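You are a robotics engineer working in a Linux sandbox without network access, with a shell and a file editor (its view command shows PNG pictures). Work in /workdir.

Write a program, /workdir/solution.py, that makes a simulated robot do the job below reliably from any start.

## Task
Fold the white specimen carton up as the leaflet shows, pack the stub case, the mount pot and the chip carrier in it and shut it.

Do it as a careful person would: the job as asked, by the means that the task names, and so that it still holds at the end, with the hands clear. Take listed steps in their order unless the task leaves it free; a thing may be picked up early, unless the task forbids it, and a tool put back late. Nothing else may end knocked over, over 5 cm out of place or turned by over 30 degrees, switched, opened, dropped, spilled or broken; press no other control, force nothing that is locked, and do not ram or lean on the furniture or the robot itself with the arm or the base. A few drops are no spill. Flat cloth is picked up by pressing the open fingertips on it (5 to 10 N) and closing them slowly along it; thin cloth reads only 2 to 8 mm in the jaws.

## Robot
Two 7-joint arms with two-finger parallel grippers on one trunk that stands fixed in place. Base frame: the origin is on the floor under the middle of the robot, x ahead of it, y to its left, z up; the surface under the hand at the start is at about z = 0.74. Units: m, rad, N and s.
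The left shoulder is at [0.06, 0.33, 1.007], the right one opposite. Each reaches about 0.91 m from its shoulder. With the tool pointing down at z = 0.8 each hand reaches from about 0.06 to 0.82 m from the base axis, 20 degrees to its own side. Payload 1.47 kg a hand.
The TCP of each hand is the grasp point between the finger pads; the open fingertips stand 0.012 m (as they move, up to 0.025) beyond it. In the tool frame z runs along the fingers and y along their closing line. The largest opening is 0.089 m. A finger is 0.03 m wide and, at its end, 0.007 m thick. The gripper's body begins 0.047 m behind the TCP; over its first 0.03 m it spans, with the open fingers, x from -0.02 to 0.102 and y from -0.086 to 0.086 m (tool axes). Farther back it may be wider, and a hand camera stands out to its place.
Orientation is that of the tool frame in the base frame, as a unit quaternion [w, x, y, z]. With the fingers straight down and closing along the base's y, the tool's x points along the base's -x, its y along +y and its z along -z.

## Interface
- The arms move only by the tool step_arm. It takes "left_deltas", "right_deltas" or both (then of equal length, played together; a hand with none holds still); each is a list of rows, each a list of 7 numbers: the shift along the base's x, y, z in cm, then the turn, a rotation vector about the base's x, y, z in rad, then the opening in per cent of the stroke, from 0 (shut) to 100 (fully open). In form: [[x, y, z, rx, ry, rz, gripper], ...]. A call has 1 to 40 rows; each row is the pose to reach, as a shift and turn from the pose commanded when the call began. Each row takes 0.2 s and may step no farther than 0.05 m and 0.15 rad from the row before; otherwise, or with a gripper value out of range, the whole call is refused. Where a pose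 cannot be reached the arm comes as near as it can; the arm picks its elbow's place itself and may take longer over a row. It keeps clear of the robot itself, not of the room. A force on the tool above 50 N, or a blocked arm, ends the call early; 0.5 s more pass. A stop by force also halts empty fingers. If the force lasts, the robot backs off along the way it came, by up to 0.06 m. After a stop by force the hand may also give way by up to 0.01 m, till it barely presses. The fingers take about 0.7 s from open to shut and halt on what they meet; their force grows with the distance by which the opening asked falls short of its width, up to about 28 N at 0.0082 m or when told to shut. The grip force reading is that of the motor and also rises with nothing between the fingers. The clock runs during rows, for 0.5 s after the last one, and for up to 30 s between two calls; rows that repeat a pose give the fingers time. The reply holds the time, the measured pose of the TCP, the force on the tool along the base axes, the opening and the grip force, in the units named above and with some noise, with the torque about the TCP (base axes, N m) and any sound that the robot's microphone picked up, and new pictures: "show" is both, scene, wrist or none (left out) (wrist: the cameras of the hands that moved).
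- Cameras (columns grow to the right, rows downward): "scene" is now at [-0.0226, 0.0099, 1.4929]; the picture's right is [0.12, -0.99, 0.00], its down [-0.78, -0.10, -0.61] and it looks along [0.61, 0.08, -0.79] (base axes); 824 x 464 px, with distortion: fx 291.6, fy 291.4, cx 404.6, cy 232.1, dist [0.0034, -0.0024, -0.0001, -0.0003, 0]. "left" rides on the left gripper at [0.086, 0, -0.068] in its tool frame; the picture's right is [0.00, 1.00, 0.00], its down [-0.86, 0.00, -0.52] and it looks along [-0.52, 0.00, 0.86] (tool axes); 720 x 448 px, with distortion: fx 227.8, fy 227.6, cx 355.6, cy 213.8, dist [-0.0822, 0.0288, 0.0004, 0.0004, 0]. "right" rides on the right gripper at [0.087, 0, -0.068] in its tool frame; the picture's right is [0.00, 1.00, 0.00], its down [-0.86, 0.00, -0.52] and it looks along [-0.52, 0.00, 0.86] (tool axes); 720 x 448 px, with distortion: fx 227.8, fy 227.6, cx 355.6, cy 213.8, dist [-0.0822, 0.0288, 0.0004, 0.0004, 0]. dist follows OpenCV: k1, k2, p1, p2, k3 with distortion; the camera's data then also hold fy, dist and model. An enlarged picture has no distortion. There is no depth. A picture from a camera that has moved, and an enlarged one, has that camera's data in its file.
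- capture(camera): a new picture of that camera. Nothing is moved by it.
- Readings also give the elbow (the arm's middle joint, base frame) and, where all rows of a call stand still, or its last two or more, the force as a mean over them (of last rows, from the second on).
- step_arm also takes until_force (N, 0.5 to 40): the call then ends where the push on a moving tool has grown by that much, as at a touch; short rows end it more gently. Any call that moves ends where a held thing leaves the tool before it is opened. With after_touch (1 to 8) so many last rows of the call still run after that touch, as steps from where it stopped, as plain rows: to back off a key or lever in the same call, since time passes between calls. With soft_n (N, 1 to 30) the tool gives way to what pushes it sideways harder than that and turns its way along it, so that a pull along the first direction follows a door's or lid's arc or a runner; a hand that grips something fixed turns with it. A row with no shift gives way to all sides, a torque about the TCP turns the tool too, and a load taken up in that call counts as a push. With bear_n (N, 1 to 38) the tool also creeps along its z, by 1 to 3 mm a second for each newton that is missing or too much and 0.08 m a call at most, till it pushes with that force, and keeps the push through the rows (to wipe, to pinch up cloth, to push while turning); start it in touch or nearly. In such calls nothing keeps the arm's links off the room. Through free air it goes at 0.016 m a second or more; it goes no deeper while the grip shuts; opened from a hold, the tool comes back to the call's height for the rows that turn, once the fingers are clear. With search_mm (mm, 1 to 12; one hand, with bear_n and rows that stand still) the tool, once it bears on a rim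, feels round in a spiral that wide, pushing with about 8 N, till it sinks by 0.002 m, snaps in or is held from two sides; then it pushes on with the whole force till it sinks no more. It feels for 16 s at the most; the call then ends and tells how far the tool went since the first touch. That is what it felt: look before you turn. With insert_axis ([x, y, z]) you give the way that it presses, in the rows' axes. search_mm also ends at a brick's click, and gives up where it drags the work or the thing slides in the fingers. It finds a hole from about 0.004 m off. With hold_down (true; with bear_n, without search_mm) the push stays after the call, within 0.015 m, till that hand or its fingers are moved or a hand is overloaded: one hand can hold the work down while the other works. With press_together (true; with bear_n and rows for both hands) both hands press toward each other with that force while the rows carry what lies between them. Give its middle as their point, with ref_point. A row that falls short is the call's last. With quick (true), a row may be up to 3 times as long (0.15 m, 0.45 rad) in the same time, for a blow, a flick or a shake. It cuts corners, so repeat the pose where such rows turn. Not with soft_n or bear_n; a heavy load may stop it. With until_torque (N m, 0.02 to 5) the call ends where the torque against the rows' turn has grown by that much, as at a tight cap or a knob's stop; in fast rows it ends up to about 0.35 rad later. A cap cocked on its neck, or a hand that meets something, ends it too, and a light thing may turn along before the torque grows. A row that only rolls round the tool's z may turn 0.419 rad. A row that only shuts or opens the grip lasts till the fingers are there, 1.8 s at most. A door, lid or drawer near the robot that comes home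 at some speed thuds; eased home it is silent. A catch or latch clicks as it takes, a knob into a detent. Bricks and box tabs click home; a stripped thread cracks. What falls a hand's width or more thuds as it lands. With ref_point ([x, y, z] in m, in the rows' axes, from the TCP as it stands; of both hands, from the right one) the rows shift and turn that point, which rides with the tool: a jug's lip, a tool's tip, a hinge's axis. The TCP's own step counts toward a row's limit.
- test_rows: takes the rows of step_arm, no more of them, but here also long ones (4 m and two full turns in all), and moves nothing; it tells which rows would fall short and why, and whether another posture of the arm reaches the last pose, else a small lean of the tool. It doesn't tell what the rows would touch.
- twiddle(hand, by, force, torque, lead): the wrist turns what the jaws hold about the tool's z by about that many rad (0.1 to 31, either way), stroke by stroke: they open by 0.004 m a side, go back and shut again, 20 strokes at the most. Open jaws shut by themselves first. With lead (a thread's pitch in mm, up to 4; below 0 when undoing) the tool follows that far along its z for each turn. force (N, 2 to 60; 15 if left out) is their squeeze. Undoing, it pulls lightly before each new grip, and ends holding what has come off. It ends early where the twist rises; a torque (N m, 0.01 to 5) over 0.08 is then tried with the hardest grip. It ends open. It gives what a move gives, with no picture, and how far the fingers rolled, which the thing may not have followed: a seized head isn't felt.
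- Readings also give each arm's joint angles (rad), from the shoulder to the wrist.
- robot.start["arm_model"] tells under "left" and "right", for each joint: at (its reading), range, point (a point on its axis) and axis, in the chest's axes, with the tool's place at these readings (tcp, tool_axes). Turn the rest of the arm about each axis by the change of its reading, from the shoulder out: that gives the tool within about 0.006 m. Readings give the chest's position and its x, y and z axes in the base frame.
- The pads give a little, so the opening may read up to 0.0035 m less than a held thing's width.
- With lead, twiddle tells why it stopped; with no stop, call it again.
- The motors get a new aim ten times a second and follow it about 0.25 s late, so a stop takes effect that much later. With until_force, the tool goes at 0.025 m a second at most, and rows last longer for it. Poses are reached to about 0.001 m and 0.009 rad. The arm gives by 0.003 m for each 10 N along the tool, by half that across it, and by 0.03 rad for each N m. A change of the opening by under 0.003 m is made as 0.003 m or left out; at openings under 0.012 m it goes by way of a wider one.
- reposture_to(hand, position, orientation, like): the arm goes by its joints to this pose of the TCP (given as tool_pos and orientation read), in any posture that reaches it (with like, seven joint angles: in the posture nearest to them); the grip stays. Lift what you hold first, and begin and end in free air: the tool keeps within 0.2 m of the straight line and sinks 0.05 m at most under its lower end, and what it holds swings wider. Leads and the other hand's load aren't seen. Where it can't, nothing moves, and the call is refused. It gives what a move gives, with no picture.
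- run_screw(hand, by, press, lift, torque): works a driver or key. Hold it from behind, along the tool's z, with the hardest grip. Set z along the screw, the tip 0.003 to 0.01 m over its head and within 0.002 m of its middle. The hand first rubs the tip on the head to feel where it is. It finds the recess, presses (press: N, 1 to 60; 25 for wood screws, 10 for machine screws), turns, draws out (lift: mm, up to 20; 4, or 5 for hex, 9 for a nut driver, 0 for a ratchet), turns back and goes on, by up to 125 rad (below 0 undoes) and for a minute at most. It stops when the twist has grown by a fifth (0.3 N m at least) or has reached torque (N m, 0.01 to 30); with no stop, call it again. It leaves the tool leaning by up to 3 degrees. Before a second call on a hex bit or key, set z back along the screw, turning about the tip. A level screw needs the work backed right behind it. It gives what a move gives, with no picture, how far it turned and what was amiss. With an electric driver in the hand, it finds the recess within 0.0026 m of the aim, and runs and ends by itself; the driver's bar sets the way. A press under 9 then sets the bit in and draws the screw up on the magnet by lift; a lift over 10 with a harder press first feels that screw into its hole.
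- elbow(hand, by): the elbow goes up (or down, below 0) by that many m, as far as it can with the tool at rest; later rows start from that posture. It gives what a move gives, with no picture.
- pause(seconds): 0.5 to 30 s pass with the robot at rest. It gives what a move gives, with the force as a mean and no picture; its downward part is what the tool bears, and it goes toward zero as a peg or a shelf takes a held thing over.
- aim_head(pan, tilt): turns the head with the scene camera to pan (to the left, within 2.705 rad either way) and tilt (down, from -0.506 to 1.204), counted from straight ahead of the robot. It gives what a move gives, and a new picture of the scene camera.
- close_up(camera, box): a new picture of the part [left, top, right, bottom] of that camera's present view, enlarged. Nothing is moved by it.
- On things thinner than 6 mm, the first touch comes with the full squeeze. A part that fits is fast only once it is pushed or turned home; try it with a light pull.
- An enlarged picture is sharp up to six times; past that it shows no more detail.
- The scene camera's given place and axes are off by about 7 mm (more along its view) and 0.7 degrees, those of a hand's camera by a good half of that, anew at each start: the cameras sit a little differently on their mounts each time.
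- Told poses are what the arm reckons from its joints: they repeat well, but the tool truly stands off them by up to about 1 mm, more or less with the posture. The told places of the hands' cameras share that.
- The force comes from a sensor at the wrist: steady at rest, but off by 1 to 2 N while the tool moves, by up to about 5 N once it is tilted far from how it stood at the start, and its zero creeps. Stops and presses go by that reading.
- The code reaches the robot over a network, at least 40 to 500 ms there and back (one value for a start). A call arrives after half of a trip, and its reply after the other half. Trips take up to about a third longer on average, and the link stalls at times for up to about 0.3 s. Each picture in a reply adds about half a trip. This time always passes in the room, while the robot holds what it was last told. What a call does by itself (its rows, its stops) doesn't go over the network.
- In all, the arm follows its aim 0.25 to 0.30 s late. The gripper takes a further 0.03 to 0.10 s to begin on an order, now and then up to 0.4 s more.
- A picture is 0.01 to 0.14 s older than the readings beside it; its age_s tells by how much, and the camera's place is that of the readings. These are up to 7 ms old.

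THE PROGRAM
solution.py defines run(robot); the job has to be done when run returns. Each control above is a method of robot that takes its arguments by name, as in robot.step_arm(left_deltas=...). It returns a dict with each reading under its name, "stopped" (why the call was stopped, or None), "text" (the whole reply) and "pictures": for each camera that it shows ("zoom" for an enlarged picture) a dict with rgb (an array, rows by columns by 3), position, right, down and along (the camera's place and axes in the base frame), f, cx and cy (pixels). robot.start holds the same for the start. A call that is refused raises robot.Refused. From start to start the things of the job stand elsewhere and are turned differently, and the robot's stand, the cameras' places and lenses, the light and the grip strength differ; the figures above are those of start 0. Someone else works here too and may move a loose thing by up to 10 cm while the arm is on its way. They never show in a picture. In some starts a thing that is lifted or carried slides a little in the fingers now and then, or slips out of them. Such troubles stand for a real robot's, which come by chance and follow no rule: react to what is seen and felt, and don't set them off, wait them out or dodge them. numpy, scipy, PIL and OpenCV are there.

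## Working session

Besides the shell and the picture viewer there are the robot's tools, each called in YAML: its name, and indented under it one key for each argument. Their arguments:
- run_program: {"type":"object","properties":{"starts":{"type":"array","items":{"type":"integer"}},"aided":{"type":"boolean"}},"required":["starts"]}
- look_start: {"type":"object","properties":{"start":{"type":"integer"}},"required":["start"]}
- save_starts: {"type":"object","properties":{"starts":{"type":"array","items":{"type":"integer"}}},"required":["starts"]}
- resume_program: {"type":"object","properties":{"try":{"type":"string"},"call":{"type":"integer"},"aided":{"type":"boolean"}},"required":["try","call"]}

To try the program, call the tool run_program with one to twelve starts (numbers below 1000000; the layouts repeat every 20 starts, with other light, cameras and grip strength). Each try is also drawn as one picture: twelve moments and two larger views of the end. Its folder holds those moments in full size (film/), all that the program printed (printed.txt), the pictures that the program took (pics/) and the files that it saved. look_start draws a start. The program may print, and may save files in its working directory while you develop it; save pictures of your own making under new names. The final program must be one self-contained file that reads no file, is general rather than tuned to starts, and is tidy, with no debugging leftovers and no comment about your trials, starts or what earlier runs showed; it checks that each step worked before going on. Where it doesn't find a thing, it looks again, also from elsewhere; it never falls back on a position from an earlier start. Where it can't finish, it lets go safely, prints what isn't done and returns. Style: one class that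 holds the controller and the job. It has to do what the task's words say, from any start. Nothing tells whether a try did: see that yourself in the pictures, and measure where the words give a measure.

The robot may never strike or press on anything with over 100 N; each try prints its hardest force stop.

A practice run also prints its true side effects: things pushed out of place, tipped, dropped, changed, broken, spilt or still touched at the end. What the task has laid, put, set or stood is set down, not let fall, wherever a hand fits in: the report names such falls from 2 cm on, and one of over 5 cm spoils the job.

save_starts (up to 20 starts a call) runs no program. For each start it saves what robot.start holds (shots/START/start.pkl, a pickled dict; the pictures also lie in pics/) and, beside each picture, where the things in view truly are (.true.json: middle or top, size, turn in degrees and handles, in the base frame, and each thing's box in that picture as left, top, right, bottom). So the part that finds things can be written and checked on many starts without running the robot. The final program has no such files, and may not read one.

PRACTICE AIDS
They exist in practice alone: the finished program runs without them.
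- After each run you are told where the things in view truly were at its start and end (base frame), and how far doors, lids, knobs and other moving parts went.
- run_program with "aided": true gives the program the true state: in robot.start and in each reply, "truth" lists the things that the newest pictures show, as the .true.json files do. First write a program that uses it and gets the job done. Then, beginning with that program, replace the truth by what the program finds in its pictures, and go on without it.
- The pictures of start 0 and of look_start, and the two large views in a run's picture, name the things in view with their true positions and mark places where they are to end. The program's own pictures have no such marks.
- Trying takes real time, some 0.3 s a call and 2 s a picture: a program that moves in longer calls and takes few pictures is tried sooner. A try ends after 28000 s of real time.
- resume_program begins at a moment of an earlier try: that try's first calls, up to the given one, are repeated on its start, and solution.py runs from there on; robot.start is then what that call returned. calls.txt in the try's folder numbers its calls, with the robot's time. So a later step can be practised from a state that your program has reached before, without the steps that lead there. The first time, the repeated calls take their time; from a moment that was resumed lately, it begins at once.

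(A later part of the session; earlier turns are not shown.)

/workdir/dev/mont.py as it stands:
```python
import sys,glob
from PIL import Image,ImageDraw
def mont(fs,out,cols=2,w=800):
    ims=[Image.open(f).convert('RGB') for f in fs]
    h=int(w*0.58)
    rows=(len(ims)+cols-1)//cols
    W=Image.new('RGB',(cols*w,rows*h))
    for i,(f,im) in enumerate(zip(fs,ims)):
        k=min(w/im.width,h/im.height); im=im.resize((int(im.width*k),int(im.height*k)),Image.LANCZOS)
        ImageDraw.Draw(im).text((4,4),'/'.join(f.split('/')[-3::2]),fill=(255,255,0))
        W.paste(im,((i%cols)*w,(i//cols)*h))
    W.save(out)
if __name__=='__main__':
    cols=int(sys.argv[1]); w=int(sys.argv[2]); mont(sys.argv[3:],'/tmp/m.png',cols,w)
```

```bash
cd /workdir; cat dev/prim.py; for f in e14 e15 e16 e17 e19 e20; do echo "#### $f"; cat dev/$f.py; done
```

```text
def tool(cam,lean=(0,0)):
    return rv(np.radians([-lean[1],lean[0],0]))@frame([0,0,-1],[cam[0],cam[1],0])
PX,MX,PY,MY=(1,0),(-1,0),(0,1),(0,-1)
def v3(a,z=0): return np.array([a[0],a[1],z],float)
def Lw(w): return 0.025-0.012*(w/89.)**2
UP=np.array([0,0,1.])
OTH={'left':'right','right':'left'}; SG={'left':1,'right':-1}; CAM={'left':MY,'right':PY}
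def fl(v): return [float(x) for x in v]
class J(B):
    comp={}
    def setc(s):
        c=s.T['white specimen carton']; yaw=np.radians(c['yaw'])
        K={'front wall':(0,-81.7),'back wall':(0,81.7),'left side':(-81.5,0),'right side':(81.5,0)}
        A=[(0,0)];Q=[c['centre'][:2]]
        fresh={t['name'].replace('white specimen carton ','') for t in s.r.get('truth') or []}
        for n,k in K.items():
            if n in fresh: A.append(k);Q.append(s.T[n]['pivot'][:2])
        A=np.array(A)/1000;Q=np.array(Q)
        if len(A)>2:
            a=A-A.mean(0);q=Q-Q.mean(0); y2=np.arctan2((a[:,0]*q[:,1]-a[:,1]*q[:,0]).sum(),(a*q).sum())
            yaw=np.clip(y2,yaw-0.0087,yaw+0.0087)
        s.CR=Rz(np.degrees(yaw)); s.C=v3(Q.mean(0)-s.CR[:2,:2]@A.mean(0),TZ)
    def F(s,h): return s.CR.T@np.array(s.r[h+'_ft_force'])
    def mv(s,h,way,**kw): return s.go(**{h:way},**kw)
    def P(s,tip,R,w=0):
        p,Rw=s.tp(tip,R,Lw(w)); return p,Rw,w/0.89
    def clear(s,h,dz=0.055):
        p=s.p[h]-s.comp.pop(h,np.zeros(3))+[0,0,0.016]
        s.mv(h,[(p,None),(p+[0,0,0.02],None),(p+[0,0,dz],None)],step=0.008); s.sync(h)
    def over(s,h,xy,R,w=0,z=100):
        p=s.p[h].copy(); p[2]=max(p[2],TZ+z/1000+0.025); p0=s.p[h]; s.p[h]=p
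        way=s.swing(h,*s.P(v3(xy,z),R,w)); s.p[h]=p0
        return [(p,None,None)]+way
    def hold(s,h,xy,R,w=0,n=30,bias=(0,0),z=3):
        s.mv(h,[s.P(v3(xy,z+12),R,w)]); f0=s.F(h)
        s.mv(h,[s.P(v3(xy,z-6),R,w)],until_force=2)
        kw=dict(bear_n=n,hold_down=True,insert_axis=[0,0,-1])
        s.mv(h,[(None,None)]*4,**kw); f=s.F(h)-f0; print('  hold',f.round(1),end=' ')
        d=s.CR@v3(f[:2]+np.array(bias))/1500
        s.comp[h]=d; s.mv(h,[(s.p[h]+d,None)]+[(None,None)]*2,step=0.002,**kw); print((s.F(h)-f0).round(1),end=' '); s.a('x'); s.setc()
    def lift(s,h,H,u,r,R,top=50,N=14,name=''):
        H=v3(H);u=v3(u)
        P=lambda a,z:s.P(H+u*(a+6)+UP*z,R)
        def now():
            t=s.tip(h)-H; f=s.F(h)-f0; return np.array([t@u-6,t[2]]),np.array([f@u,f[2]])
        s.mv(h,[P(r+4,8)]); f0=s.F(h)
        s.mv(h,[P(r+4,-2)],until_force=2); z0=now()[0][1]
        zc=z0-2.5 if z0>-1.5 else -2
        s.mv(h,[P(r+4,zc),P(r-2,zc)],step=0.0025)
        kw=dict(bear_n=N,insert_axis=fl(-s.CR@u))
        s.mv(h,[(None,None)]*3,**kw)
        p,f=now(); print('  lift',name,'z0 %.1f'%z0,p.round(1),f.round(1),end=' ')
        s.mv(h,[(s.p[h]+(UP*np.sin(t)-s.CR@u*(1-np.cos(t)))*r/1000,None) for t in np.radians(np.linspace(0,top,21)[1:])],**kw)
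        p,f=now(); print(p.round(1),f.round(1),end=' '); s.a(name)
        s.mv(h,[(s.p[h]+s.CR@u*0.03,None)],step=0.01); s.sync(h)
    def bend(s,h,H,u,r,R,a0,a1,name='',back=True):
        H=v3(H);u=v3(u)
        P=lambda a,z:s.P(H+u*a+UP*z,R)
        def at(t):
            a=np.radians(t); rho=np.interp(t,[90,135],[r-20,r-9])
            z=max(2,r*np.sin(a)-19) if t<=90 else 1.5+rho*np.sin(a)-1.5*np.cos(a)
            rr=np.linspace(0,r,200); x=rr*np.cos(a)+1.5*np.sin(a); hh=1.5+rr*np.sin(a)-1.5*np.cos(a)-z
            if t>135: return rho*np.cos(a)+6,z
            return np.max(np.where(hh>=0,x+np.interp(hh,[0,8.9,9,42,50,58],[6,6,13,13,19,33]),-99)),z
        s.mv(h,[P(r+17,25),P(r+17,2.5)]+[P(*at(t)) for t in np.r_[np.arange(a0,a1,6),a1,a1]],step=0.01)
        s.sh(h,'  bend'); s.a(name)
        if back:
            if back>1: s.take(s.robot.pause(seconds=back)); s.sh(h,'  held'); s.a(name)
            s.mv(h,[P(*at(t)) for t in np.arange(a1,60,-12)]+[P(at(70)[0]+10,60)],step=0.02); print('   rest',end=''); s.a(name)
    def pair(s,far,Y,hx,r,names,a1,back=(1,1)):
        for i,sx in enumerate((1,-1)):
            h=far if sx>0 else OTH[far]; o=OTH[h]; Ro=tool(CAM[o],(0,25*SG[o])); hold=(-sx*(hx-32),Y)
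            s.park(h); s.travel(o,hold,Ro); s.travel(h,(sx*(hx+r+10),Y),tool(CAM[h]))
            s.hold(o,hold,Ro,bias=(sx*4,0))
            s.lift(h,(sx*hx,Y),(sx,0),r,tool(CAM[h]),name=names[i])
            s.bend(h,(sx*hx,Y),(sx,0),r,tool(CAM[h]),18,a1,name=names[i],back=back[i])
            s.clear(o); s.setc()
    def natural(s,h,p,R):
        k=s.kin[h]; az=np.arctan2(p[1]-k.pt[0][1],p[0]-k.pt[0][0])*k.ax[0][2]; best=None
        for q7 in(-2,0,2):
            q=np.array([az,.4,0,1.6,0,1.2,q7])
            for i in range(4):
                ref=q.copy(); ref[2]=0; ref[2]-=2*q[2]; q,e=k.ik(p,R,q,12,ref)
            q,e=k.ik(p,R,q,12)
            sc=e*1000+0.1*abs(q[6])+abs(q[2])*.1
            if best is None or sc<best[0]: best=(sc,q,e)
        return best[1],best[2]
    def travel(s,h,xy,R,w=0,z=110):
        p,Rw,g=s.P(v3(xy,z),R,w)
        u=s.p[h].copy(); u[2]=max(u[2],TZ+0.135)
        if u[2]>s.p[h][2]+0.002: s.mv(h,[(u,None)])
        q,e=s.natural(h,p,Rw); t0=s.r['time']
        if e>0.002: print('  ik',h,e,q.round(2))
        Q=Rot.from_matrix(Rw).as_quat()
        r=s.take(s.robot.reposture_to(hand=h,position=fl(p),orientation=fl(Q[[3,0,1,2]]),like=fl(q))); s.sync(h)
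        if np.abs(s.q(h)-q).max()>0.1 or r['stopped']: print('  posture',h,q.round(2),s.q(h).round(2),r['stopped'])
        if np.linalg.norm(s.p[h]-p)>0.002: print('  travel off',(s.p[h]-p).round(4))
        else: s.p[h],s.R[h]=p,Rw
        if abs(g-s.g[h])>1: s.mv(h,[(None,None,g)])
    def park(s,*hs):
        for h in hs or('left','right'): s.travel(h,s.L([0.33,SG[h]*0.37,0])[:2]*1000,s.CR.T@tool(CAM[h]),s.g[h]*.89,180)
    def ear(s,h,sx,sy,wend=8,z=10):
        R=tool(CAM[h])
        G=lambda a,y,b,z=z:s.P([sx*(a+b)/2,sy*y,z],R,b-a)
        nm=('l' if sx<0 else 'r'); e_=nm+('fe' if sy<0 else 'be')
        s.travel(h,(sx*127,sy*124),R)
        s.mv(h,[G(127,124,127),G(105,124,119),G(85,122,116),G(68,113,116)],step=0.012); s.sh(h,'  ear'); s.a(nm+'s',e_)
        s.mv(h,[G(58,100,116),G(54,85,116),G(54,65,116),G(58,50,116)],step=0.012); s.sh(h,'  ear'); s.a(nm+'s',e_)
        s.mv(h,[G(min(a,85-wend),y,c) for a,y,c in((63,47,113),(68,45,110),(72,45,104),(76,45,98),(77,45,91),(85,45,85))]+[(None,None)]*3); s.sh(h,'  pinch'); print(s.r[h+'_finger_force'],end=''); s.a(nm+'s',e_)
        s.mv(h,[G(min(72,85-wend),45,90),G(min(66,85-wend),45,96),G(58,47,102),G(54,52,108),G(50,62,114),G(50,80,114),G(50,96,114),G(50,96,114,85)],step=0.012); print('   rest',end='');s.a(nm+'s',e_)
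    def ears(s):
        for h,sy,Yh in(('right',-1,200),('left',1,-160)):
            o=OTH[h]
            s.park(h); s.travel(o,(0,Yh),tool(CAM[o]),89)
            s.hold(o,(0,Yh),tool(CAM[o]),89,n=20)
            for sx in(1,-1): s.ear(h,sx,sy,8 if sy>0 else 26)
            s.clear(o); s.park(o); s.setc()
    def G(s,y,z,w=0,lam=0):
        """inner pad tip at (y,z), opening w, leaning outward by lam"""
        a=np.radians(lam); return s.P([0,y-w/2*np.cos(a),z-w/2*np.sin(a)],tool(PX,(0,-lam)),w)
    def rep(s,tag,h='right'): s.sh(h,tag); print(s.r[h+'_finger_force'],end=''); s.a('fw','wt','iw','ls','rs','lfe','rfe'); [print(x) for x in s.extra(s.r)]
    def front1(s):
        Rl=tool(PX,(0,25)); h='right'; G=s.G
        s.travel('left',(0,45),Rl); s.hold('left',(0,45),Rl,n=30,bias=(0,-2))
        s.travel(h,(0,-192),tool(PX))
        s.lift(h,(0,-130),(0,-1),51,tool(PX),top=58,N=14,name='wt')
        s.mv(h,[G(-200,20),G(-200,2.5),G(-190,2.5),G(-184,10),G(-175,20),G(-164,28)],step=0.005); s.rep('A1')
        s.mv(h,[G(-154,36),G(-141,47),G(-126,58),G(-106,66,0,8),G(-86,68,0,15),G(-70,66,0,20),G(-60,62,0,20)],step=0.006); s.rep('B60')
    def front2(s):
        h='right'; G=s.G; Rl=tool(PY,(0,6))
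        s.clear('left'); s.setc()
        s.mv('left',s.over('left',(0,77),Rl,89,85)); s.rep('free')
        E=lambda x,z:s.P([0,77,z],Rl,min(89,2*(x-6)))
        s.mv('left',[E(51,57)]); f0=s.F('left')
        s.mv('left',[E(81.5+42*np.cos(a)-44.5*np.sin(a),1+42*np.sin(a)+44.5*np.cos(a)) for a in np.radians(np.r_[np.arange(72,92.1,2),92,92])]); s.rep('ears','left'); print('   ',(s.F('left')-f0).round(1),end=''); s.a('lbe','rbe')
        s.zoom(s.W([0,0.03,0.03]),50)
        s.mv(h,[G(-52,57,0,15),G(-47,50,0,10),G(-46,44,0,5),G(-46,50,0,0)],step=0.004); s.rep('B90')
        s.mv(h,[G(-46,51,w,0) for w in range(6,61,6)]+[G(-46,50,60,l) for l in range(0,31,5)]+[G(-45,50,55,32),G(-45,49,50,32)]); s.rep('tilted')
        def S(phi):
            a=np.radians(phi); lam=np.interp(phi,[95,120,150,175],[32,25,12,3]); rho=np.interp(phi,[95,150],[31,36])
            y=-75.5+rho*np.sin(a)-1.5*np.cos(a); z=50+rho*np.cos(a)+1.5*np.sin(a)
            return G(y,z,(y+84)/np.cos(np.radians(lam)),lam)
        s.mv(h,[S(p) for p in range(95,121,5)]); s.rep('120')
        s.mv(h,[S(p) for p in range(125,151,5)]); s.rep('150')
        s.mv('left',[E(41,48),E(50,56),E(50,90)],step=0.005); s.park('left')
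        s.mv(h,[S(p) for p in range(155,181,5)]+[(None,None)]*3); s.rep('180')
        s.mv(h,[G(-75,14,7)]+[(None,None)]*3); s.rep('pinch')
        s.mv(h,[G(-68,14,20),G(-60,14,36),G(-60,90,36)],step=0.02); s.rep('open')
    def bend2(s,h,H,u,r,cam,a0,a1,lean=0,name='',rel=70):
        H=v3(H);u=v3(u)
        def at(t):
            a=np.radians(t); rho=np.interp(t,[135,160],[r-21,r-14])
            lam=np.interp(t,[70,115],[0,lean]); R=tool(cam,lam*u[:2]); sl=np.sin(np.radians(lam))
            z=max(2,r*np.sin(a)-19.5) if t<=90 else 1.5+rho*np.sin(a)-1.5*np.cos(a)
            rr=np.linspace(0,r,200); x=rr*np.cos(a)+1.5*np.sin(a); hh=1.5+rr*np.sin(a)-1.5*np.cos(a)-z
            if t>135: y=rho*np.cos(a)+6
            else: y=np.max(np.where(hh>=0,x+np.interp(hh,[0,8.9,9,42,50,58],[6,6,13,13,19,33])-hh*sl,-99))
            return s.P(H+u*y+UP*z,R)
        R=tool(cam)
        s.mv(h,[s.P(H+u*(r+17)+UP*25,R),s.P(H+u*(r+17)+UP*2.5,R)]+[at(t) for t in np.r_[np.arange(a0,a1,6),a1,a1]],step=0.01)
        s.sh(h,'  bend'); s.a(name)
        s.mv(h,[at(t) for t in np.arange(a1,110,-5)],step=0.01); s.sh(h,'  back'); s.a(name)
        s.mv(h,[at(t) for t in np.arange(110,rel,-2)],step=0.01); s.sh(h,'  back'); s.a(name)
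        s.mv(h,[(s.p[h]+s.CR@u*0.008,None),(s.p[h]+s.CR@u*0.012+UP*0.06,None)],step=0.02); print('   rest',end=''); s.a(name)
    def flapup(s,h,H,u,r,cam,hold,Ro,a1,lean,name):
        o=OTH[h]
        s.park(h); s.travel(o,hold,Ro); s.travel(h,np.array(H)+np.array(u)*(r+10),tool(cam))
        s.hold(o,hold,Ro,bias=4*np.array(u))
        s.lift(h,H,u,r,tool(cam),name=name)
        s.bend2(h,H,u,r,cam,18,a1,lean,name)
        s.clear(o); s.setc()

    def onlid(s,bw,ld,rho,lam,gap=0):
        """narrow side of the closed left tip on the lid's outer face"""
        b,t,l=np.radians([bw,bw+ld,lam])
        c=np.array([81.7,1.5])+48.3*np.array([np.cos(b),np.sin(b)])+rho*np.array([np.cos(t),np.sin(t)])+(1.5+gap)*np.array([np.sin(t),-np.cos(t)])
        c=c+15*np.array([np.cos(l),-np.sin(l)])
        return s.P([0,c[0],c[1]],tool(PY,(0,lam)))
    def rl(s,tag,h='left'):
        s.sh(h,tag); fr={t['name'].replace('white specimen carton ','') for t in s.r.get('truth') or []}
        if 'lid' in fr: p=s.L(s.T['lid']['pivot'])*1000; print('BW=%.0f'%np.degrees(np.arctan2(p[2]-1.5,p[1]-81.7)),end='')
        s.a(*[a for a,n in(('lid','lid'),('lf','lid flap'),('llw','left lid wing'),('rlw','right lid wing'),('lbe','left back ear'),('rbe','right back ear'),('bw','back wall')) if n in fr],'x')
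    def backwall(s):
        h='left'; Ro=tool(PX,(0,-20)); R=tool(PY)
        s.travel(h,(0,310),R); s.travel('right',(0,15),Ro,z=130); s.mv('right',[s.P([0,15,60],Ro)]); s.hold('right',(0,15),Ro,n=20,bias=(0,2))
        s.mv(h,[s.P([0,304,8],R)]); s.mv(h,[s.P([0,304,-2],R)],until_force=2); z0=s.tip(h)[2]
        s.mv(h,[s.P([0,304,z0-1],R),s.P([0,299,z0-1],R)],step=0.0025)
        kw=dict(bear_n=9,insert_axis=fl(-s.CR[:,1]))
        s.mv(h,[(None,None)]*3,**kw); s.rl('edge')
        p=s.p[h].copy(); Y=s.CR[:,1]
        way=[p+(UP*np.sin(t)+Y*np.cos(t))*(0.2-0.012*t*t)-Y*0.2 for t in np.radians(np.linspace(0,38,21)[1:])]
        way+=[way[-1]-Y*0.006*i for i in range(1,6)]
        s.mv(h,[(w,None) for w in way],**kw); s.rl('38')
        def corner(bw,ld):
            p,R,g=s.onlid(bw,ld,153,0); return p-UP*0.03,R,g
        s.mv(h,[corner(37,36),s.onlid(43,40,130,15)],step=0.012); s.rl('80')
        s.mv(h,[s.onlid(55,35,110,25),s.onlid(65,28,70,35)],step=0.012); s.rl('93')
        s.mv(h,[s.onlid(78,20,30,40),s.onlid(88,15,0,40),s.onlid(93,0,-8,40),(None,None)],step=0.008); s.rl('up')
        s.zoom(s.W([0,0.08,0.06]),70)
        s.mv(h,[s.onlid(78,20,30,40),s.onlid(65,20,70,35),s.onlid(50,20,120,25),s.onlid(40,18,150,15,10),s.onlid(35,15,175,0,20)],step=0.012); s.rl('rest')
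        s.clear('right',0.07); s.setc()
    def touch(s,H,u,ang,length,rho,lam,cam,gap=0):
        """closed tip whose flat side just touches the outer face of a panel hinged at H (3d) that points along u when flat"""
        t,l=np.radians([ang,lam]); d=np.array([np.cos(t),np.sin(t)]); n=np.array([d[1],-d[0]])
        hh=np.r_[0,np.arange(9,120.)]; w=np.interp(hh,[0,9,42,50,58,62,65],[6,13,13,19,33,50,56])
        p=np.outer(hh,[np.sin(l),np.cos(l)])+np.outer(w,[-np.cos(l),np.sin(l)])
        ok=rho+p@d<=length; ok[0]=True
        c=rho*d+(1.5+gap+np.max(-(p@n)[ok]))*n
        return s.P(np.array(H)+v3(u)*c[0]+UP*c[1],tool(cam,lam*np.array(u)))
    def lid(s,bw,ld,rho,lam,gap=0):
        b=np.radians(bw); return s.touch([0,81.7+48.3*np.cos(b),1.5+48.3*np.sin(b)],(0,1),bw+ld,154.5,rho,lam,PX,gap)
    def shut1(s):
        h='left'; Ro=tool(PX,(0,-30)); R=tool(PX); Y=s.CR[:,1]
        s.travel(h,(0,282),R,36); s.travel('right',(0,-75),Ro); s.hold('right',(0,-75),Ro,n=26,bias=(0,0),z=54)
        s.mv(h,[s.P([0,282,20],R,36)]); f0=s.F(h)
        s.mv(h,[s.P([0,282,13],R,w) for w in (24,12,6,0,0,0)]); f=s.F(h)-f0; s.rl('pinch'); print(f.round(1))
        y0=282+f[1]/1.5
        def A(t,pull=5.5,fl=0):
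            Q=Rx(t); return s.P(np.array([0,81.7,1.5])+Q@[0,y0-81.7+pull,11.5],Rx(t+fl)@R)
        s.mv(h,[A(t) for t in np.arange(0,31,3)]); s.rl('30')
        s.mv(h,[A(t) for t in np.arange(33,61,3)]); s.rl('60')
        s.mv(h,[A(t,np.interp(t,[20,60],[1,4]),4) for t in np.arange(57,17,-3)]); s.rl('18')
        p,Rw,g=A(18,1,4)
        s.mv(h,[(p,Rw,14),(p,Rw,25),(p,Rw,40),(p-Rw[:,2]*0.05,Rw,40)],step=0.015); s.rl('rest')
        R=tool(PX,(0,45)); s.mv(h,[s.P([0,300,130],tool(PX)),s.P([0,315,100],tool(PX,(0,25))),s.P([0,315,40],R)])
        s.mv(h,[s.P([0,300,7],R),s.P([0,270,7],R),s.lid(12,0,135,45)],step=0.012); s.rl('under')
    def shut2(s):
        h='left'; L=s.lid
        s.mv(h,[L(20,0,135,45),L(27,3,135,45),L(35,8,135,45)],step=0.012); s.rl('43')
        s.mv(h,[L(44,14,130,45),L(52,22,120,45)],step=0.012); s.rl('74')
        s.mv(h,[L(60,28,95,42),L(70,28,60,37)],step=0.01); s.rl('98')
        s.mv(h,[L(80,25,30,30),L(88,22,15,25)],step=0.01); s.rl('110')
        s.zoom(s.W([0,0.04,0.06]),70)
        s.mv(h,[L(90,40,25,15),L(90,52,33,8),L(90,63,40,0)],step=0.005); s.rl('153')
        s.zoom(s.W([0,0.0,0.06]),60)

    def shut3(s,f=66):
        h='left'; Ro=tool(MY,(0,-10)); R=tool(PX,(0,90-f)); Y=s.CR[:,1]; L=s.lid
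        c=np.array([0,283,1.5])+13*np.array([0,np.cos(np.radians(f)),np.sin(np.radians(f))]); ax=R[:,2]
        s.travel(h,(c-ax*90)[:2],R,36,z=(c-ax*90)[2]); s.travel('right',(0,-84.5),Ro); s.hold('right',(0,-84.5),Ro,n=26,bias=(0,0),z=51); s.sh('right'); print()
        s.mv(h,[s.P(c-ax*6,R,36)]); f0=s.F(h)
        s.mv(h,[s.P(c,R,w) for w in (24,12,6,0,0,0)]); s.rl('pinch'); print((s.F(h)-f0).round(1))
        def A(t,pull=5.5,fl=0):
            Q=Rx(t); H=np.array([0,81.7,1.5]); return s.P(H+Q@(c-H+[0,pull,0]),Rx(t+fl)@R)
        s.mv(h,[A(t,3) for t in np.arange(0,61,3)]); s.rl('60')
        s.mv(h,[A(t,np.interp(t,[20,60],[0,2]),0) for t in np.arange(57,17,-3)]); s.rl('18')
        p,Rw,g=A(18,0,0)
        s.mv(h,[(p,Rw,14),(p,Rw,25),(p,Rw,40),(p-Rw[:,2]*0.05,Rw,40)],step=0.015); s.rl('rest')
        R=tool(PX,(0,45)); s.mv(h,[s.P([0,320,130],tool(PX,(0,15))),s.P([0,330,100],tool(PX,(0,30))),s.P([0,325,40],R)])
        s.mv(h,[s.P([0,305,7],R),s.P([0,270,7],R),L(12,0,135,45)],step=0.012); s.rl('under')
        s.mv(h,[L(20,0,135,45),L(27,3,135,45),L(35,8,135,45),L(44,14,130,45),L(52,22,120,45)],step=0.012); s.rl('74')
        s.mv(h,[L(60,28,95,42),L(70,28,60,37),L(80,25,30,30),L(88,22,15,25)],step=0.01); s.rl('110')
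        s.mv(h,[L(90,40,25,20),L(90,52,33,20)],step=0.005); s.rl('52')
        for a,rho in((60,40),(65,50),(70,60),(75,65),(80,70),(82,70)):
            s.mv(h,[L(90,a,rho,25)],step=0.004); s.rl('%d'%a)
        s.zoom(s.W([0,-0.04,0.05]),40)
        p=s.p['right']
        s.mv('right',[(p+UP*0.016,None),(p+UP*0.025-Y*0.015,None),(p+UP*0.05-Y*0.09,None)],step=0.008); s.rl('free')
        s.mv(h,[L(90,a,70,25) for a in (84,86,88,90,92)]); s.rl('92')
        s.mv(h,[(None,None)]*6,bear_n=10,hold_down=True,insert_axis=[0,0,-1]); s.rl('10N')
        s.mv(h,[(s.p[h]+UP*0.04,None)],step=0.002); s.sync(h); s.rl('up')
#### e14
def run(robot):
    b=J(robot); b.setc()
    b.pair('right',0,81.5,49,('rs','ls'),146); b.ears(); b.front1(); b.front2()
    b.park('right'); b.a(); b.zoom(b.W([0,0,0.02]),60)
#### e15
def run(robot):
    b=J(robot); b.setc(); h='right'; G=b.G; b.g['right']=28.5/.89
    b.mv('left',[(b.p['left']+[0,0,0.005],None,78),(b.p['left']+[0,0,0.012],None,95),(b.p['left']+[0,0,0.05],None,95)],step=0.005)
    Rl=tool(PX,(0,28)); b.mv('left',b.over('left',(0,90),Rl,0,85)+[b.P([0,25,60],Rl)]); b.hold('left',(0,25),Rl,n=35); b.rep('held')
    b.mv(h,[G(-56,12,28,3),G(-58,7,26,2),G(-61,6,23,1)],step=0.003); b.rep('low')
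    for y,z in((-64,7),(-67,9),(-70,11),(-73,13),(-74.5,14)):
        b.mv(h,[G(y,z,y+84,0),(None,None)]); b.rep('%d'%y)
    b.mv(h,[G(-74.5,8,9.5),(None,None)],step=0.002); b.rep('down')
    b.mv(h,[G(-71,8,16),G(-68,8,22),(None,None),(None,None)]); b.rep('loose')
    b.mv(h,[G(-55,8,40),G(-40,30,60),G(-40,90,60)],step=0.01); b.rep('open')
    b.clear('left'); b.park(); b.a(); b.zoom(b.W([0,0,0.02]),60)
#### e16
def run(robot):
    b=J(robot); b.take(robot.capture(camera='scene')); b.setc(); h='right'
    print([k for k in b.r])
    R=tool(PX)
    b.travel(h,(0,-73),R)
    b.mv(h,[b.P([0,-73,60],R)])
    b.mv(h,[b.P([0,-73,44],R)],until_force=3); b.rep('touch')
    for n in (8,16,28):
        r=b.mv(h,[(None,None)]*6,bear_n=n,hold_down=True); b.rep('%d'%n)
        print([l[:80] for l in r['text'].split('\n') if not l.startswith(('left','right','chest'))], r.get('sound'),r.get('sounds'))
    b.clear(h); b.rep('up')
    b.park(h); b.a()
#### e17
def run(robot):
    b=J(robot); b.take(robot.capture(camera='scene')); b.setc()
    b.flapup('left',(77,220),(1,0),40,MY,(-66,220),tool(PY,(-15,-20)),182,0,'rlw')
    b.flapup('right',(-77,220),(-1,0),40,PY,(55,220),tool(MY,(0,25)),182,25,'llw')
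    b.flapup('left',(0,283),(0,1),39,PX,(0,142),tool(PX,(0,-8)),182,25,'lf')
    b.park(); b.a(); b.backwall(); b.park(); b.a(); b.zoom(b.W([0,0.1,0.04]),80)
#### e19
def run(robot):
    b=J(robot); b.take(robot.capture(camera='scene')); b.setc(); h='left'; L=b.lid; b.g['left']=b.g['right']=0
    Y=b.CR[:,1]; b.sh('right'); print()
    b.mv(h,[L(90,66,55,10),L(90,69,75,20),L(90,72,90,25)],step=0.005); b.rl('72')
    for a in (75,78,80):
        b.mv(h,[L(90,a,90,25)],step=0.003); b.rl('%d'%a)
    b.zoom(b.W([0,-0.04,0.05]),40)
    p=b.p['right']
    b.mv('right',[(p+UP*0.016,None),(p+UP*0.025-Y*0.015,None),(p+UP*0.05-Y*0.09,None)],step=0.008); b.rl('free')
    for a in (84,88,91):
        b.mv(h,[L(90,a,90,25)],step=0.003); b.rl('%d'%a)
    b.mv(h,[(None,None)]*6,bear_n=10,hold_down=True,insert_axis=[0,0,-1]); b.rl('10N')
    b.zoom(b.W([0,-0.02,0.05]),50)
    b.mv(h,[(b.p[h]+UP*0.06,None)],step=0.002); b.sync(h); b.rl('up')
    b.park(); b.a(); b.zoom(b.W([0,0.0,0.05]),50)
#### e20
def run(robot):
    b=J(robot); b.take(robot.capture(camera='scene')); b.setc()
    b.flapup('left',(0,283),(0,1),39,PX,(0,142),tool(PX,(0,-8)),148,25,'lf')
    b.park('right'); b.setc(); b.shut3()
    b.park(); b.a(); b.take(robot.pause(seconds=20)); b.a(); b.zoom(b.W([0,0.0,0.05]),50)
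```

```bash
cd /workdir; ls runs | tail -8; cat runs/039_start0/printed.txt | tail -50; tail -62 runs/039_start0/calls.txt | cut -c1-150; ls runs/039_start0 runs/039_start0/pics runs/039_start0/film
```

```text
032_start0
033_start0
034_start0
035_start0
036_start0
037_start0
038_start0
039_start0
  hold [-8.  -8.5 27.9] [ 1.3 -1.5 28.6] | [4. 4. 2.] -1.0 0 
  lift lf z0 -0.7 [38.8 -0.7] [11.3  4.8] [22.8 30.2] [10.1  7.1] | [-0. -1.  2.] 0.0 0 lf=51.9
  bend l t494.9 tip [  1.1 273.2  15.4] F [0.4 5.3 0.8] w 0.0 | [-0. -1.  2.] 0.0 0 lf=130.7
  back l t497.4 tip [  0.7 284.2  19.2] F [ 0.8  2.2 -0.1] w 0.0 | [-0. -1.  2.] 0.0 0 lf=104.2
  back l t502.4 tip [  0.5 310.   17.6] F [-0.   0.3  0.1] w 0.0 | [-0. -1.  2.] 0.0 0 lf=70
   rest| [-0. -1.  2.] 0.0 0 lf=68.7
  hold [-10.1  -3.   26.4] [ 0.7  0.1 24.8] | [2. 1. 2.] 0.0 0 
 r t529.5 tip [  0.4 -84.2  49.3] F [ 0.9 -0.3 25. ] w 0.0 
pinch l t533.7 tip [ -0.8 287.4  13.2] F [-1.7  0.9  0.1] w 0.0027 BW=1| [-0. -0.  2.] 0.0 0 lid=0 lf=65.8 llw=88.8 rlw=91.9 lbe=94.2 rbe=94.9 bw=0
[-2.3  0.2  0. ]
60 l t539.1 tip [ -1.  176.  188.7] F [0.3 0.7 1.3] w 0.0031 BW=52| [-0.  1.  4.] 0.0 2 lid=14.1 lf=63.2 llw=88.8 rlw=91.9 lbe=94.2 rbe=94.9 bw=47
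18 l t542.8 tip [ -0.2 274.6  77.1] F [1.  1.1 0. ] w 0.0027 BW=17| [-0.  1.  2.] 0.0 0 lid=0.6 lf=66 llw=88.8 rlw=91.9 lbe=94.2 rbe=94.9 bw=17.6
rest l t546.5 tip [ -0.6 280.  125.5] F [ 0.1  0.3 -0.1] w 0.0359 BW=15| [-0.  1.  2.] 0.0 0 lid=-0.3 lf=67.5 llw=88.8 rlw=91.9 lbe=94.2 rbe=94.9 bw=15.6
under l t551.6 tip [  0.1 266.8  10.4] F [1.3 1.4 0.2] w 0.0 BW=16| [-0.  1.  2.] 0.0 0 lid=-0.1 lf=75.3 llw=88.8 rlw=91.9 lbe=94.2 rbe=94.9 bw=16.7
74 l t556.1 tip [ -0.4 151.9 152.5] F [1.  1.6 0.1] w 0.0 BW=63| [1. 1. 4.] 0.0 2 lid=10.6 lf=68.9 llw=88.8 rlw=91.9 lbe=94.2 rbe=94.9 bw=58
110 l t559.8 tip [ 1.  84.5 66.3] F [0.1 4.  2.1] w 0.0 BW=90| [1. 1. 2.] 0.0 0 lid=11.3 lf=68.8 llw=88.8 rlw=91.9 lbe=94.2 rbe=94.9 bw=90.7
52 l t562.1 tip [ 2.5 68.2 72.9] F [-1.7 17.2  5.1] w 0.0 BW=96| [ 2. -1.  7.] -1.0 4 lid=32.4 lf=70.4 llw=88.8 rlw=91.9 lbe=114.7 rbe=114.7 bw=91.5
60 l t563.5 tip [ 4.9 63.4 72.4] F [-1.1 23.4  5.4] w 0.0 BW=100| [ 3. -5.  7.] -1.0 4 lid=32.1 lf=71.2 llw=88.8 rlw=91.9 lbe=119 rbe=119.1 bw=91.7
65 l t565.0 tip [ 6.3 57.3 72.1] F [-1.1 29.8  5.7] w 0.0 BW=105| [  5. -11.   6.] -1.0 3 lid=31.4 lf=71.9 llw=88.8 rlw=91.9 lbe=141.9 rbe=141.9 bw=92.2
70 l t566.5 tip [ 7.8 52.1 70.1] F [-2.  38.4  6.6] w 0.0 BW=111| [  6. -16.   5.] -1.0 3 lid=31.3 lf=71 llw=88.8 rlw=91.9 lbe=152.2 rbe=152.2 bw=92.5
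75 l t567.8 tip [ 7.8 48.8 64.6] F [-1.2 41.5  4.9] w 0.0 BW=117| [  6. -22.   2.] -1.0 1 lid=31.9 lf=66.2 llw=88.8 rlw=91.9 lbe=152.8 rbe=152.8 bw=92.5
80 l t569.3 tip [10.2 41.3 63.5] F [-1.9 41.3 11.4] w 0.0 BW=125| [  8. -31.   1.] -2.0 0 lid=29.4 lf=71.8 llw=88.8 rlw=91.9 lbe=152.8 rbe=152.8 bw=92.5
82 l t570.5 tip [10.2 41.3 63.5] F [-3.7 42.6 15.8] w 0.0 BW=125| [  8. -31.   1.] -2.0 0 lid=29.4 lf=72 llw=88.8 rlw=91.9 lbe=152.8 rbe=152.8 bw=92.5
free l t575.4 tip [ 0.7 11.7 58.8] F [ 0.8  0.5 -0.3] w 0.0 BW=166| [  -6. -175.    1.] 6.0 0 lid=14.2 lf=69.2 llw=88.8 rlw=91.9 lbe=94.9 bw=49.6
92 l t578.1 tip [ 0.2 11.8 46.7] F [0.5 0.3 0. ] w 0.0 BW=166| [  -6. -175.    1.] 6.0 0 lid=14.2 lf=69.2 rlw=91.9 lbe=94.9 rbe=95.9 bw=47.9
10N l t580.2 tip [ 0.5 11.8 20.8] F [ 0.5  0.6 -0.2] w 0.0 BW=166| [  -6. -175.    1.] 6.0 0 lid=14.1 llw=88.8 rlw=91.9 lbe=94.9 rbe=95.9 bw=46.6
up l t585.1 tip [-0.6 11.  55.3] F [ 0.3  0.6 -0.2] w 0.0 BW=166| [  -6. -175.    1.] 6.0 0 lid=14.1 lf=69.2 llw=88.8 rlw=91.9 lbe=94.9 bw=49.3
| [  -6. -176.    1.] 6.0 0 llw=88.8 lid=14 lbe=94.9 lf=69.2 bw=46.2 rlw=91.9 ls=89.3 rbe=95.8 rs=89.3 wt=90.1 iw=89.1 fw=89.4
| [  -6. -176.    1.] 6.0 0 llw=88.8 lid=14 lbe=94.9 lf=69.2 bw=46.2 rlw=91.9 ls=89.3 rbe=95.8 rs=89.3 wt=90.1 iw=89.1 fw=89.4
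184 453.1 s step_arm
185 456.2 s step_arm
186 457.7 s step_arm
187 459.9 s reposture_to
188 460.2 s capture
189 461.6 s reposture_to
190 462.6 s step_arm
191 465.1 s reposture_to
192 468.1 s reposture_to
193 469.8 s step_arm
194 471.5 s step_arm
195 473.3 s step_arm
196 475.4 s step_arm
197 476.9 s step_arm
198 478.6 s step_arm
199 480.5 s step_arm
200 482.0 s step_arm
201 486.9 s step_arm
202 488.4 s step_arm
203 494.9 s step_arm
204 497.4 s step_arm
205 502.4 s step_arm
206 504.4 s step_arm
207 507.4 s step_arm
208 508.8 s step_arm
209 512.7 s reposture_to
210 513.8 s step_arm
211 516.2 s reposture_to
212 517.5 s step_arm
213 522.7 s reposture_to
214 524.0 s step_arm
215 525.7 s step_arm
216 527.4 s step_arm
217 529.5 s step_arm
218 531.0 s step_arm
219 533.7 s step_arm
220 539.1 s step_arm
221 542.8 s step_arm
222 546.5 s step_arm
223 549.0 s step_arm
224 551.6 s step_arm
225 556.1 s step_arm
226 559.8 s step_arm
227 562.1 s step_arm
228 563.5 s step_arm
229 565.0 s step_arm
230 566.5 s step_arm
231 567.8 s step_arm
232 569.3 s step_arm
233 570.5 s step_arm
234 570.8 s capture
235 571.3 s close_up
236 575.4 s step_arm
237 578.1 s step_arm
238 580.2 s step_arm
239 585.1 s step_arm
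240 586.4 s step_arm
241 589.6 s reposture_to
242 590.7 s step_arm
243 595.6 s reposture_to
244 616.5 s pause
245 616.8 s close_up
runs/039_start0:
calls.txt
film
film.png
pics
printed.txt
solution.py

runs/039_start0/film:
00_345s.png
01_364s.png
02_385s.png
03_406s.png
04_432s.png
05_456s.png
06_487s.png
07_513s.png
08_543s.png
09_571s.png
10_616s.png
11_617s.png

runs/039_start0/pics:
235_scene.json
235_scene.png
284_scene.json
284_scene.png
285_zoom.json
285_zoom.png
296_zoom.json
296_zoom.png
```

View /workdir/start0/pics/000_scene.png

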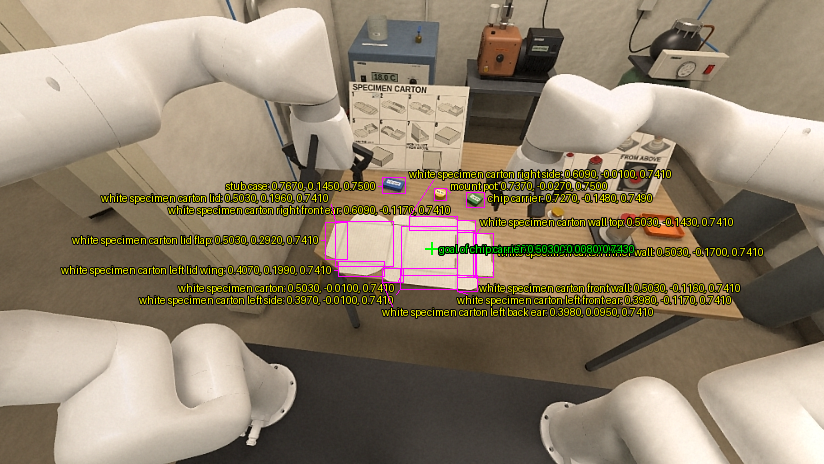

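```bash
cd /workdir; python3 dev/mont.py 2 700 runs/039_start0/film/08_543s.png runs/039_start0/film/09_571s.png runs/039_start0/pics/285_zoom.png runs/039_start0/pics/296_zoom.png; ls runs/00[1-5]*/pics | head -40
```

```text
runs/002_start0/pics:
000_left.json
000_left.png
000_right.json
000_right.png
000_scene.json
000_scene.png
001_zoom.json
001_zoom.png
002_zoom.json
002_zoom.png
003_zoom.json
003_zoom.png

runs/003_start0/pics:
000_left.json
000_left.png
000_right.json
000_right.png
000_scene.json
000_scene.png
001_zoom.json
001_zoom.png
002_zoom.json
002_zoom.png
003_zoom.json
003_zoom.png
004_zoom.json
004_zoom.png
005_zoom.json
005_zoom.png

runs/004_start0/pics:
000_left.json
000_left.png
000_right.json
000_right.png
000_scene.json
000_scene.png
001_left.json
```

View /tmp/m.png

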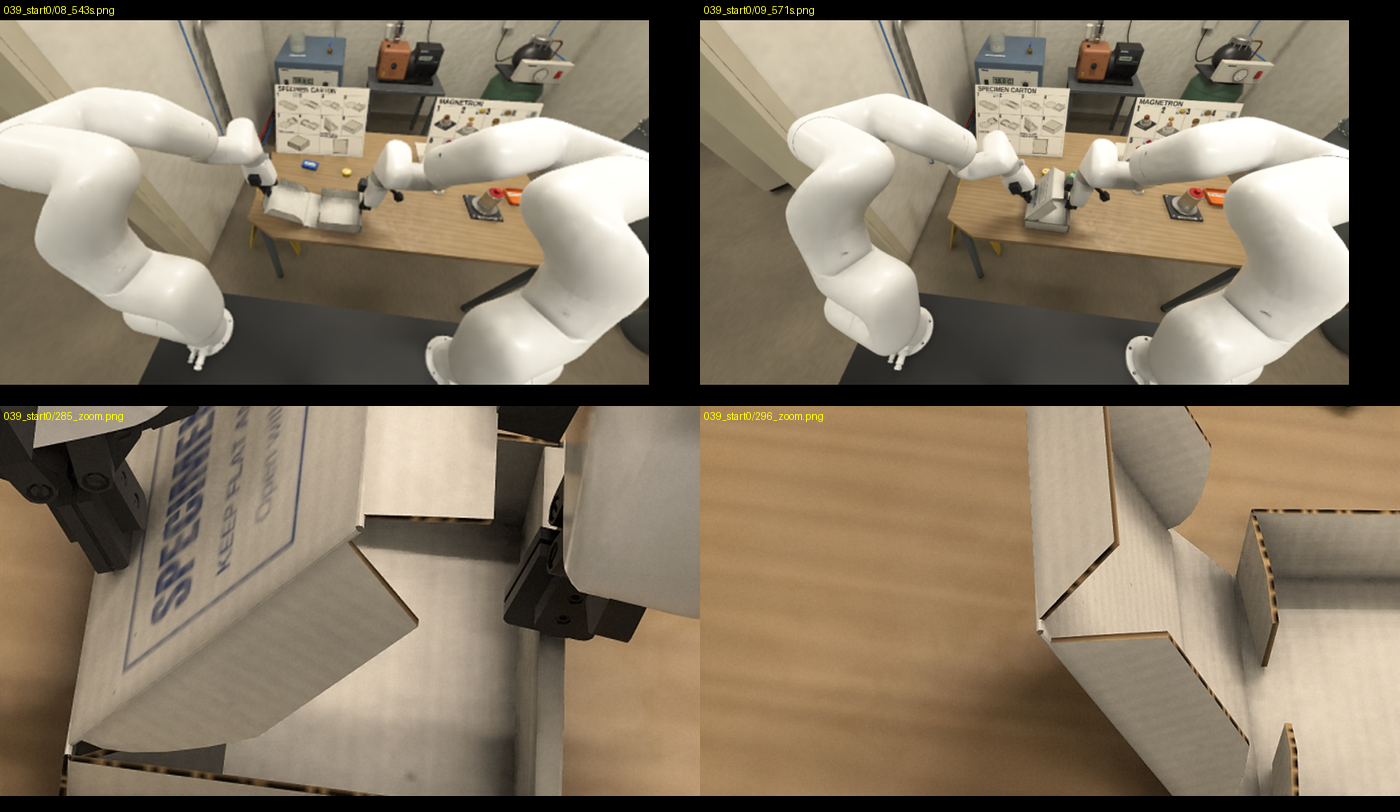

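```bash
cd /workdir; cat runs/038_start0/printed.txt | tail -20; ls runs/038_start0/pics; python3 dev/mont.py 2 700 runs/038_start0/pics/*zoom.png runs/002_start0/pics/001_zoom.png; python3 -c "
import json
d=json.load(open('shots/0/pics/000_scene.true.json'))
for t in (d if isinstance(d,list) else d['things']):
    if 'carton' in t['name'] or 'goal' in t['name']: print({k:v for k,v in t.items() if k!='box'})
"
```

```text
 r t573.4 tip [  0.2 -75.7  51.3] F [ 1.   1.1 24.9] w 0.0 
72 l t576.8 tip [ 0.1 -4.9 78.5] F [1. 2. 1.] w 0.0 BW=92| [0. 0. 2.] 0.0 0 lid=71.2 lf=102.4 llw=88.8 rlw=91.9 bw=91
75 l t578.1 tip [-0.1 -5.8 74. ] F [0.9 1.9 1.8] w 0.0 BW=92| [0. 0. 2.] 0.0 0 lid=74.1 lf=102.6 llw=88.8 rlw=91.9 bw=90.9
78 l t579.4 tip [-0.2 -6.9 69.4] F [0.7 1.9 2.2] w 0.0 BW=92| [0. 0. 1.] 0.0 0 lid=77.1 lf=104.6 llw=88.8 rlw=91.9 bw=90.9
80 l t580.8 tip [-0.1 -7.2 67. ] F [-0.   2.7  3.6] w 0.0 BW=90| [0. 0. 1.] 0.0 0 lid=78.8 lf=107.4 llw=88.8 rlw=91.9 bw=90.8
free l t585.9 tip [ 0.6 -8.  65.3] F [0.4 0.7 0.7] w 0.0 BW=90| [-1.  0.  1.] -1.0 0 lid=80.6 lf=96.1 llw=88.8 rlw=91.9 lbe=94.9 rbe=95.9 bw=90.4
84 l t587.4 tip [ 0.6 -9.  58.1] F [0.4 0.9 0.7] w 0.0 BW=90| [-1.  0.  1.] -1.0 0 lid=85.3 lf=94.1 llw=88.8 rlw=91.9 lbe=94.9 rbe=95.9 bw=90.7
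88 l t588.9 tip [ 0.8 -9.6 51.5] F [0.3 0.5 0.9] w 0.0 BW=90| [-1.  0.  1.] -1.0 0 lid=89.7 lf=92.9 llw=88.8 rlw=91.9 lbe=94.9 rbe=95.8 bw=90.6
91 l t590.2 tip [ 0.9 -9.6 48.4] F [-0.3  0.8  2.9] w 0.0 BW=90| [-1.  0.  1.] -1.0 0 lid=91.6 lf=92.9 llw=88.8 rlw=91.9 lbe=95 rbe=95.9 bw=90.7
10N l t592.4 tip [ 1.2 -9.8 47.2] F [-1.5  1.7  9.8] w 0.0 BW=90| [0. 0. 1.] -1.0 0 lid=91.8 lf=92.9 llw=88.8 rlw=91.9 lbe=95 rbe=95.9 bw=90.7
up l t599.9 tip [  0.4  -9.4 101.1] F [ 0.2  0.7 -0.2] w 0.0 BW=83| [-1.  0.  2.] -1.0 0 lid=68.2 lf=92.5 llw=88.8 rlw=91.9 rbe=90 bw=83.9
| [-1.  0.  1.] -1.0 0 wt=89.9 lid=55.5 lf=92.5 fw=89.4 iw=89.2 rfe=89.6 bw=52 rlw=91.8 rbe=90 lbe=88.8 llw=88.7 rs=89.7 ls=89.6 lfe=89.6
287_scene.json
287_scene.png
292_scene.json
292_scene.png
293_zoom.json
293_zoom.png
299_zoom.json
299_zoom.png
305_zoom.json
305_zoom.png
{'name': 'white specimen carton', 'centre': [0.503, -0.01, 0.741], 'size': [0.163, 0.163, 0.003], 'yaw': 0.0, 'tilt': 0, 'foot_top_z': [0.74, 0.743]}
{'name': 'white specimen carton inside', 'top': [0.503, -0.008, 0.743], 'size': [0.136, 0.126], 'yaw': 0.0}
{'name': 'white specimen carton inner wall', 'centre': [0.503, -0.17, 0.741], 'handles': [[0.503, -0.186, 0.741]], 'moves': 'turns', 'axis': [-1.0, 0.0, 0.0], 'pivot': [0.503, -0.146, 0.741], 'now': 0.0, 'shut_open': [90.0, 0.0]}
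{'name': 'white specimen carton wall top', 'centre': [0.503, -0.143, 0.741], 'moves': 'turns', 'axis': [-1.0, 0.0, 0.0], 'pivot': [0.503, -0.14, 0.741], 'now': 0.0, 'shut_open': [90.0, 0.0]}
{'name': 'white specimen carton front wall', 'centre': [0.503, -0.116, 0.741], 'moves': 'turns', 'axis': [-1.0, 0.0, 0.0], 'pivot': [0.503, -0.092, 0.741], 'now': -0.0, 'shut_open': [90.0, 0.0]}
{'name': 'white specimen carton left front ear', 'centre': [0.398, -0.117, 0.741], 'handles': [[0.407, -0.14, 0.741]], 'moves': 'turns', 'axis': [-1.0, 0.0, 0.0], 'pivot': [0.397, -0.088, 0.741], 'now': -0.0, 'shut_open': [90.0, 0.0]}
{'name': 'white specimen carton right front ear', 'centre': [0.609, -0.117, 0.741], 'handles': [[0.604, -0.14, 0.741]], 'moves': 'turns', 'axis': [-1.0, 0.0, 0.0], 'pivot': [0.609, -0.088, 0.741], 'now': -0.0, 'shut_open': [90.0, 0.0]}
{'name': 'white specimen carton left side', 'centre': [0.397, -0.01, 0.741], 'moves': 'turns', 'axis': [0.0, 1.0, 0.0], 'pivot': [0.422, -0.01, 0.741], 'now': -0.0, 'shut_open': [90.0, 0.0]}
{'name': 'white specimen carton right side', 'centre': [0.609, -0.01, 0.741], 'moves': 'turns', 'axis': [0.0, -1.0, 0.0], 'pivot': [0.585, -0.01, 0.741], 'now': -0.0, 'shut_open': [90.0, 0.0]}
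{'name': 'white specimen carton left lid wing', 'centre': [0.407, 0.199, 0.741], 'handles': [[0.394, 0.21, 0.741]], 'moves': 'turns', 'axis': [0.0, 1.0, 0.0], 'pivot': [0.426, 0.196, 0.741], 'now': 0.0, 'shut_open': [90.0, 0.0]}
{'name': 'white specimen carton lid', 'centre': [0.503, 0.196, 0.741], 'moves': 'turns', 'axis': [1.0, 0.0, 0.0], 'pivot': [0.503, 0.12, 0.741], 'now': 0.0, 'shut_open': [90.0, 0.0]}
{'name': 'white specimen carton left back ear', 'centre': [0.398, 0.095, 0.741], 'handles': [[0.407, 0.116, 0.741]], 'moves': 'turns', 'axis': [1.0, 0.0, 0.0], 'pivot': [0.397, 0.068, 0.741], 'now': 0.0, 'shut_open': [90.0, 0.0]}
{'name': 'white specimen carton lid flap', 'centre': [0.503, 0.292, 0.741], 'handles': [[0.503, 0.305, 0.741]], 'moves': 'turns', 'axis': [1.0, 0.0, 0.0], 'pivot': [0.503, 0.273, 0.741], 'now': -0.0, 'shut_open': [90.0, 0.0]}
```

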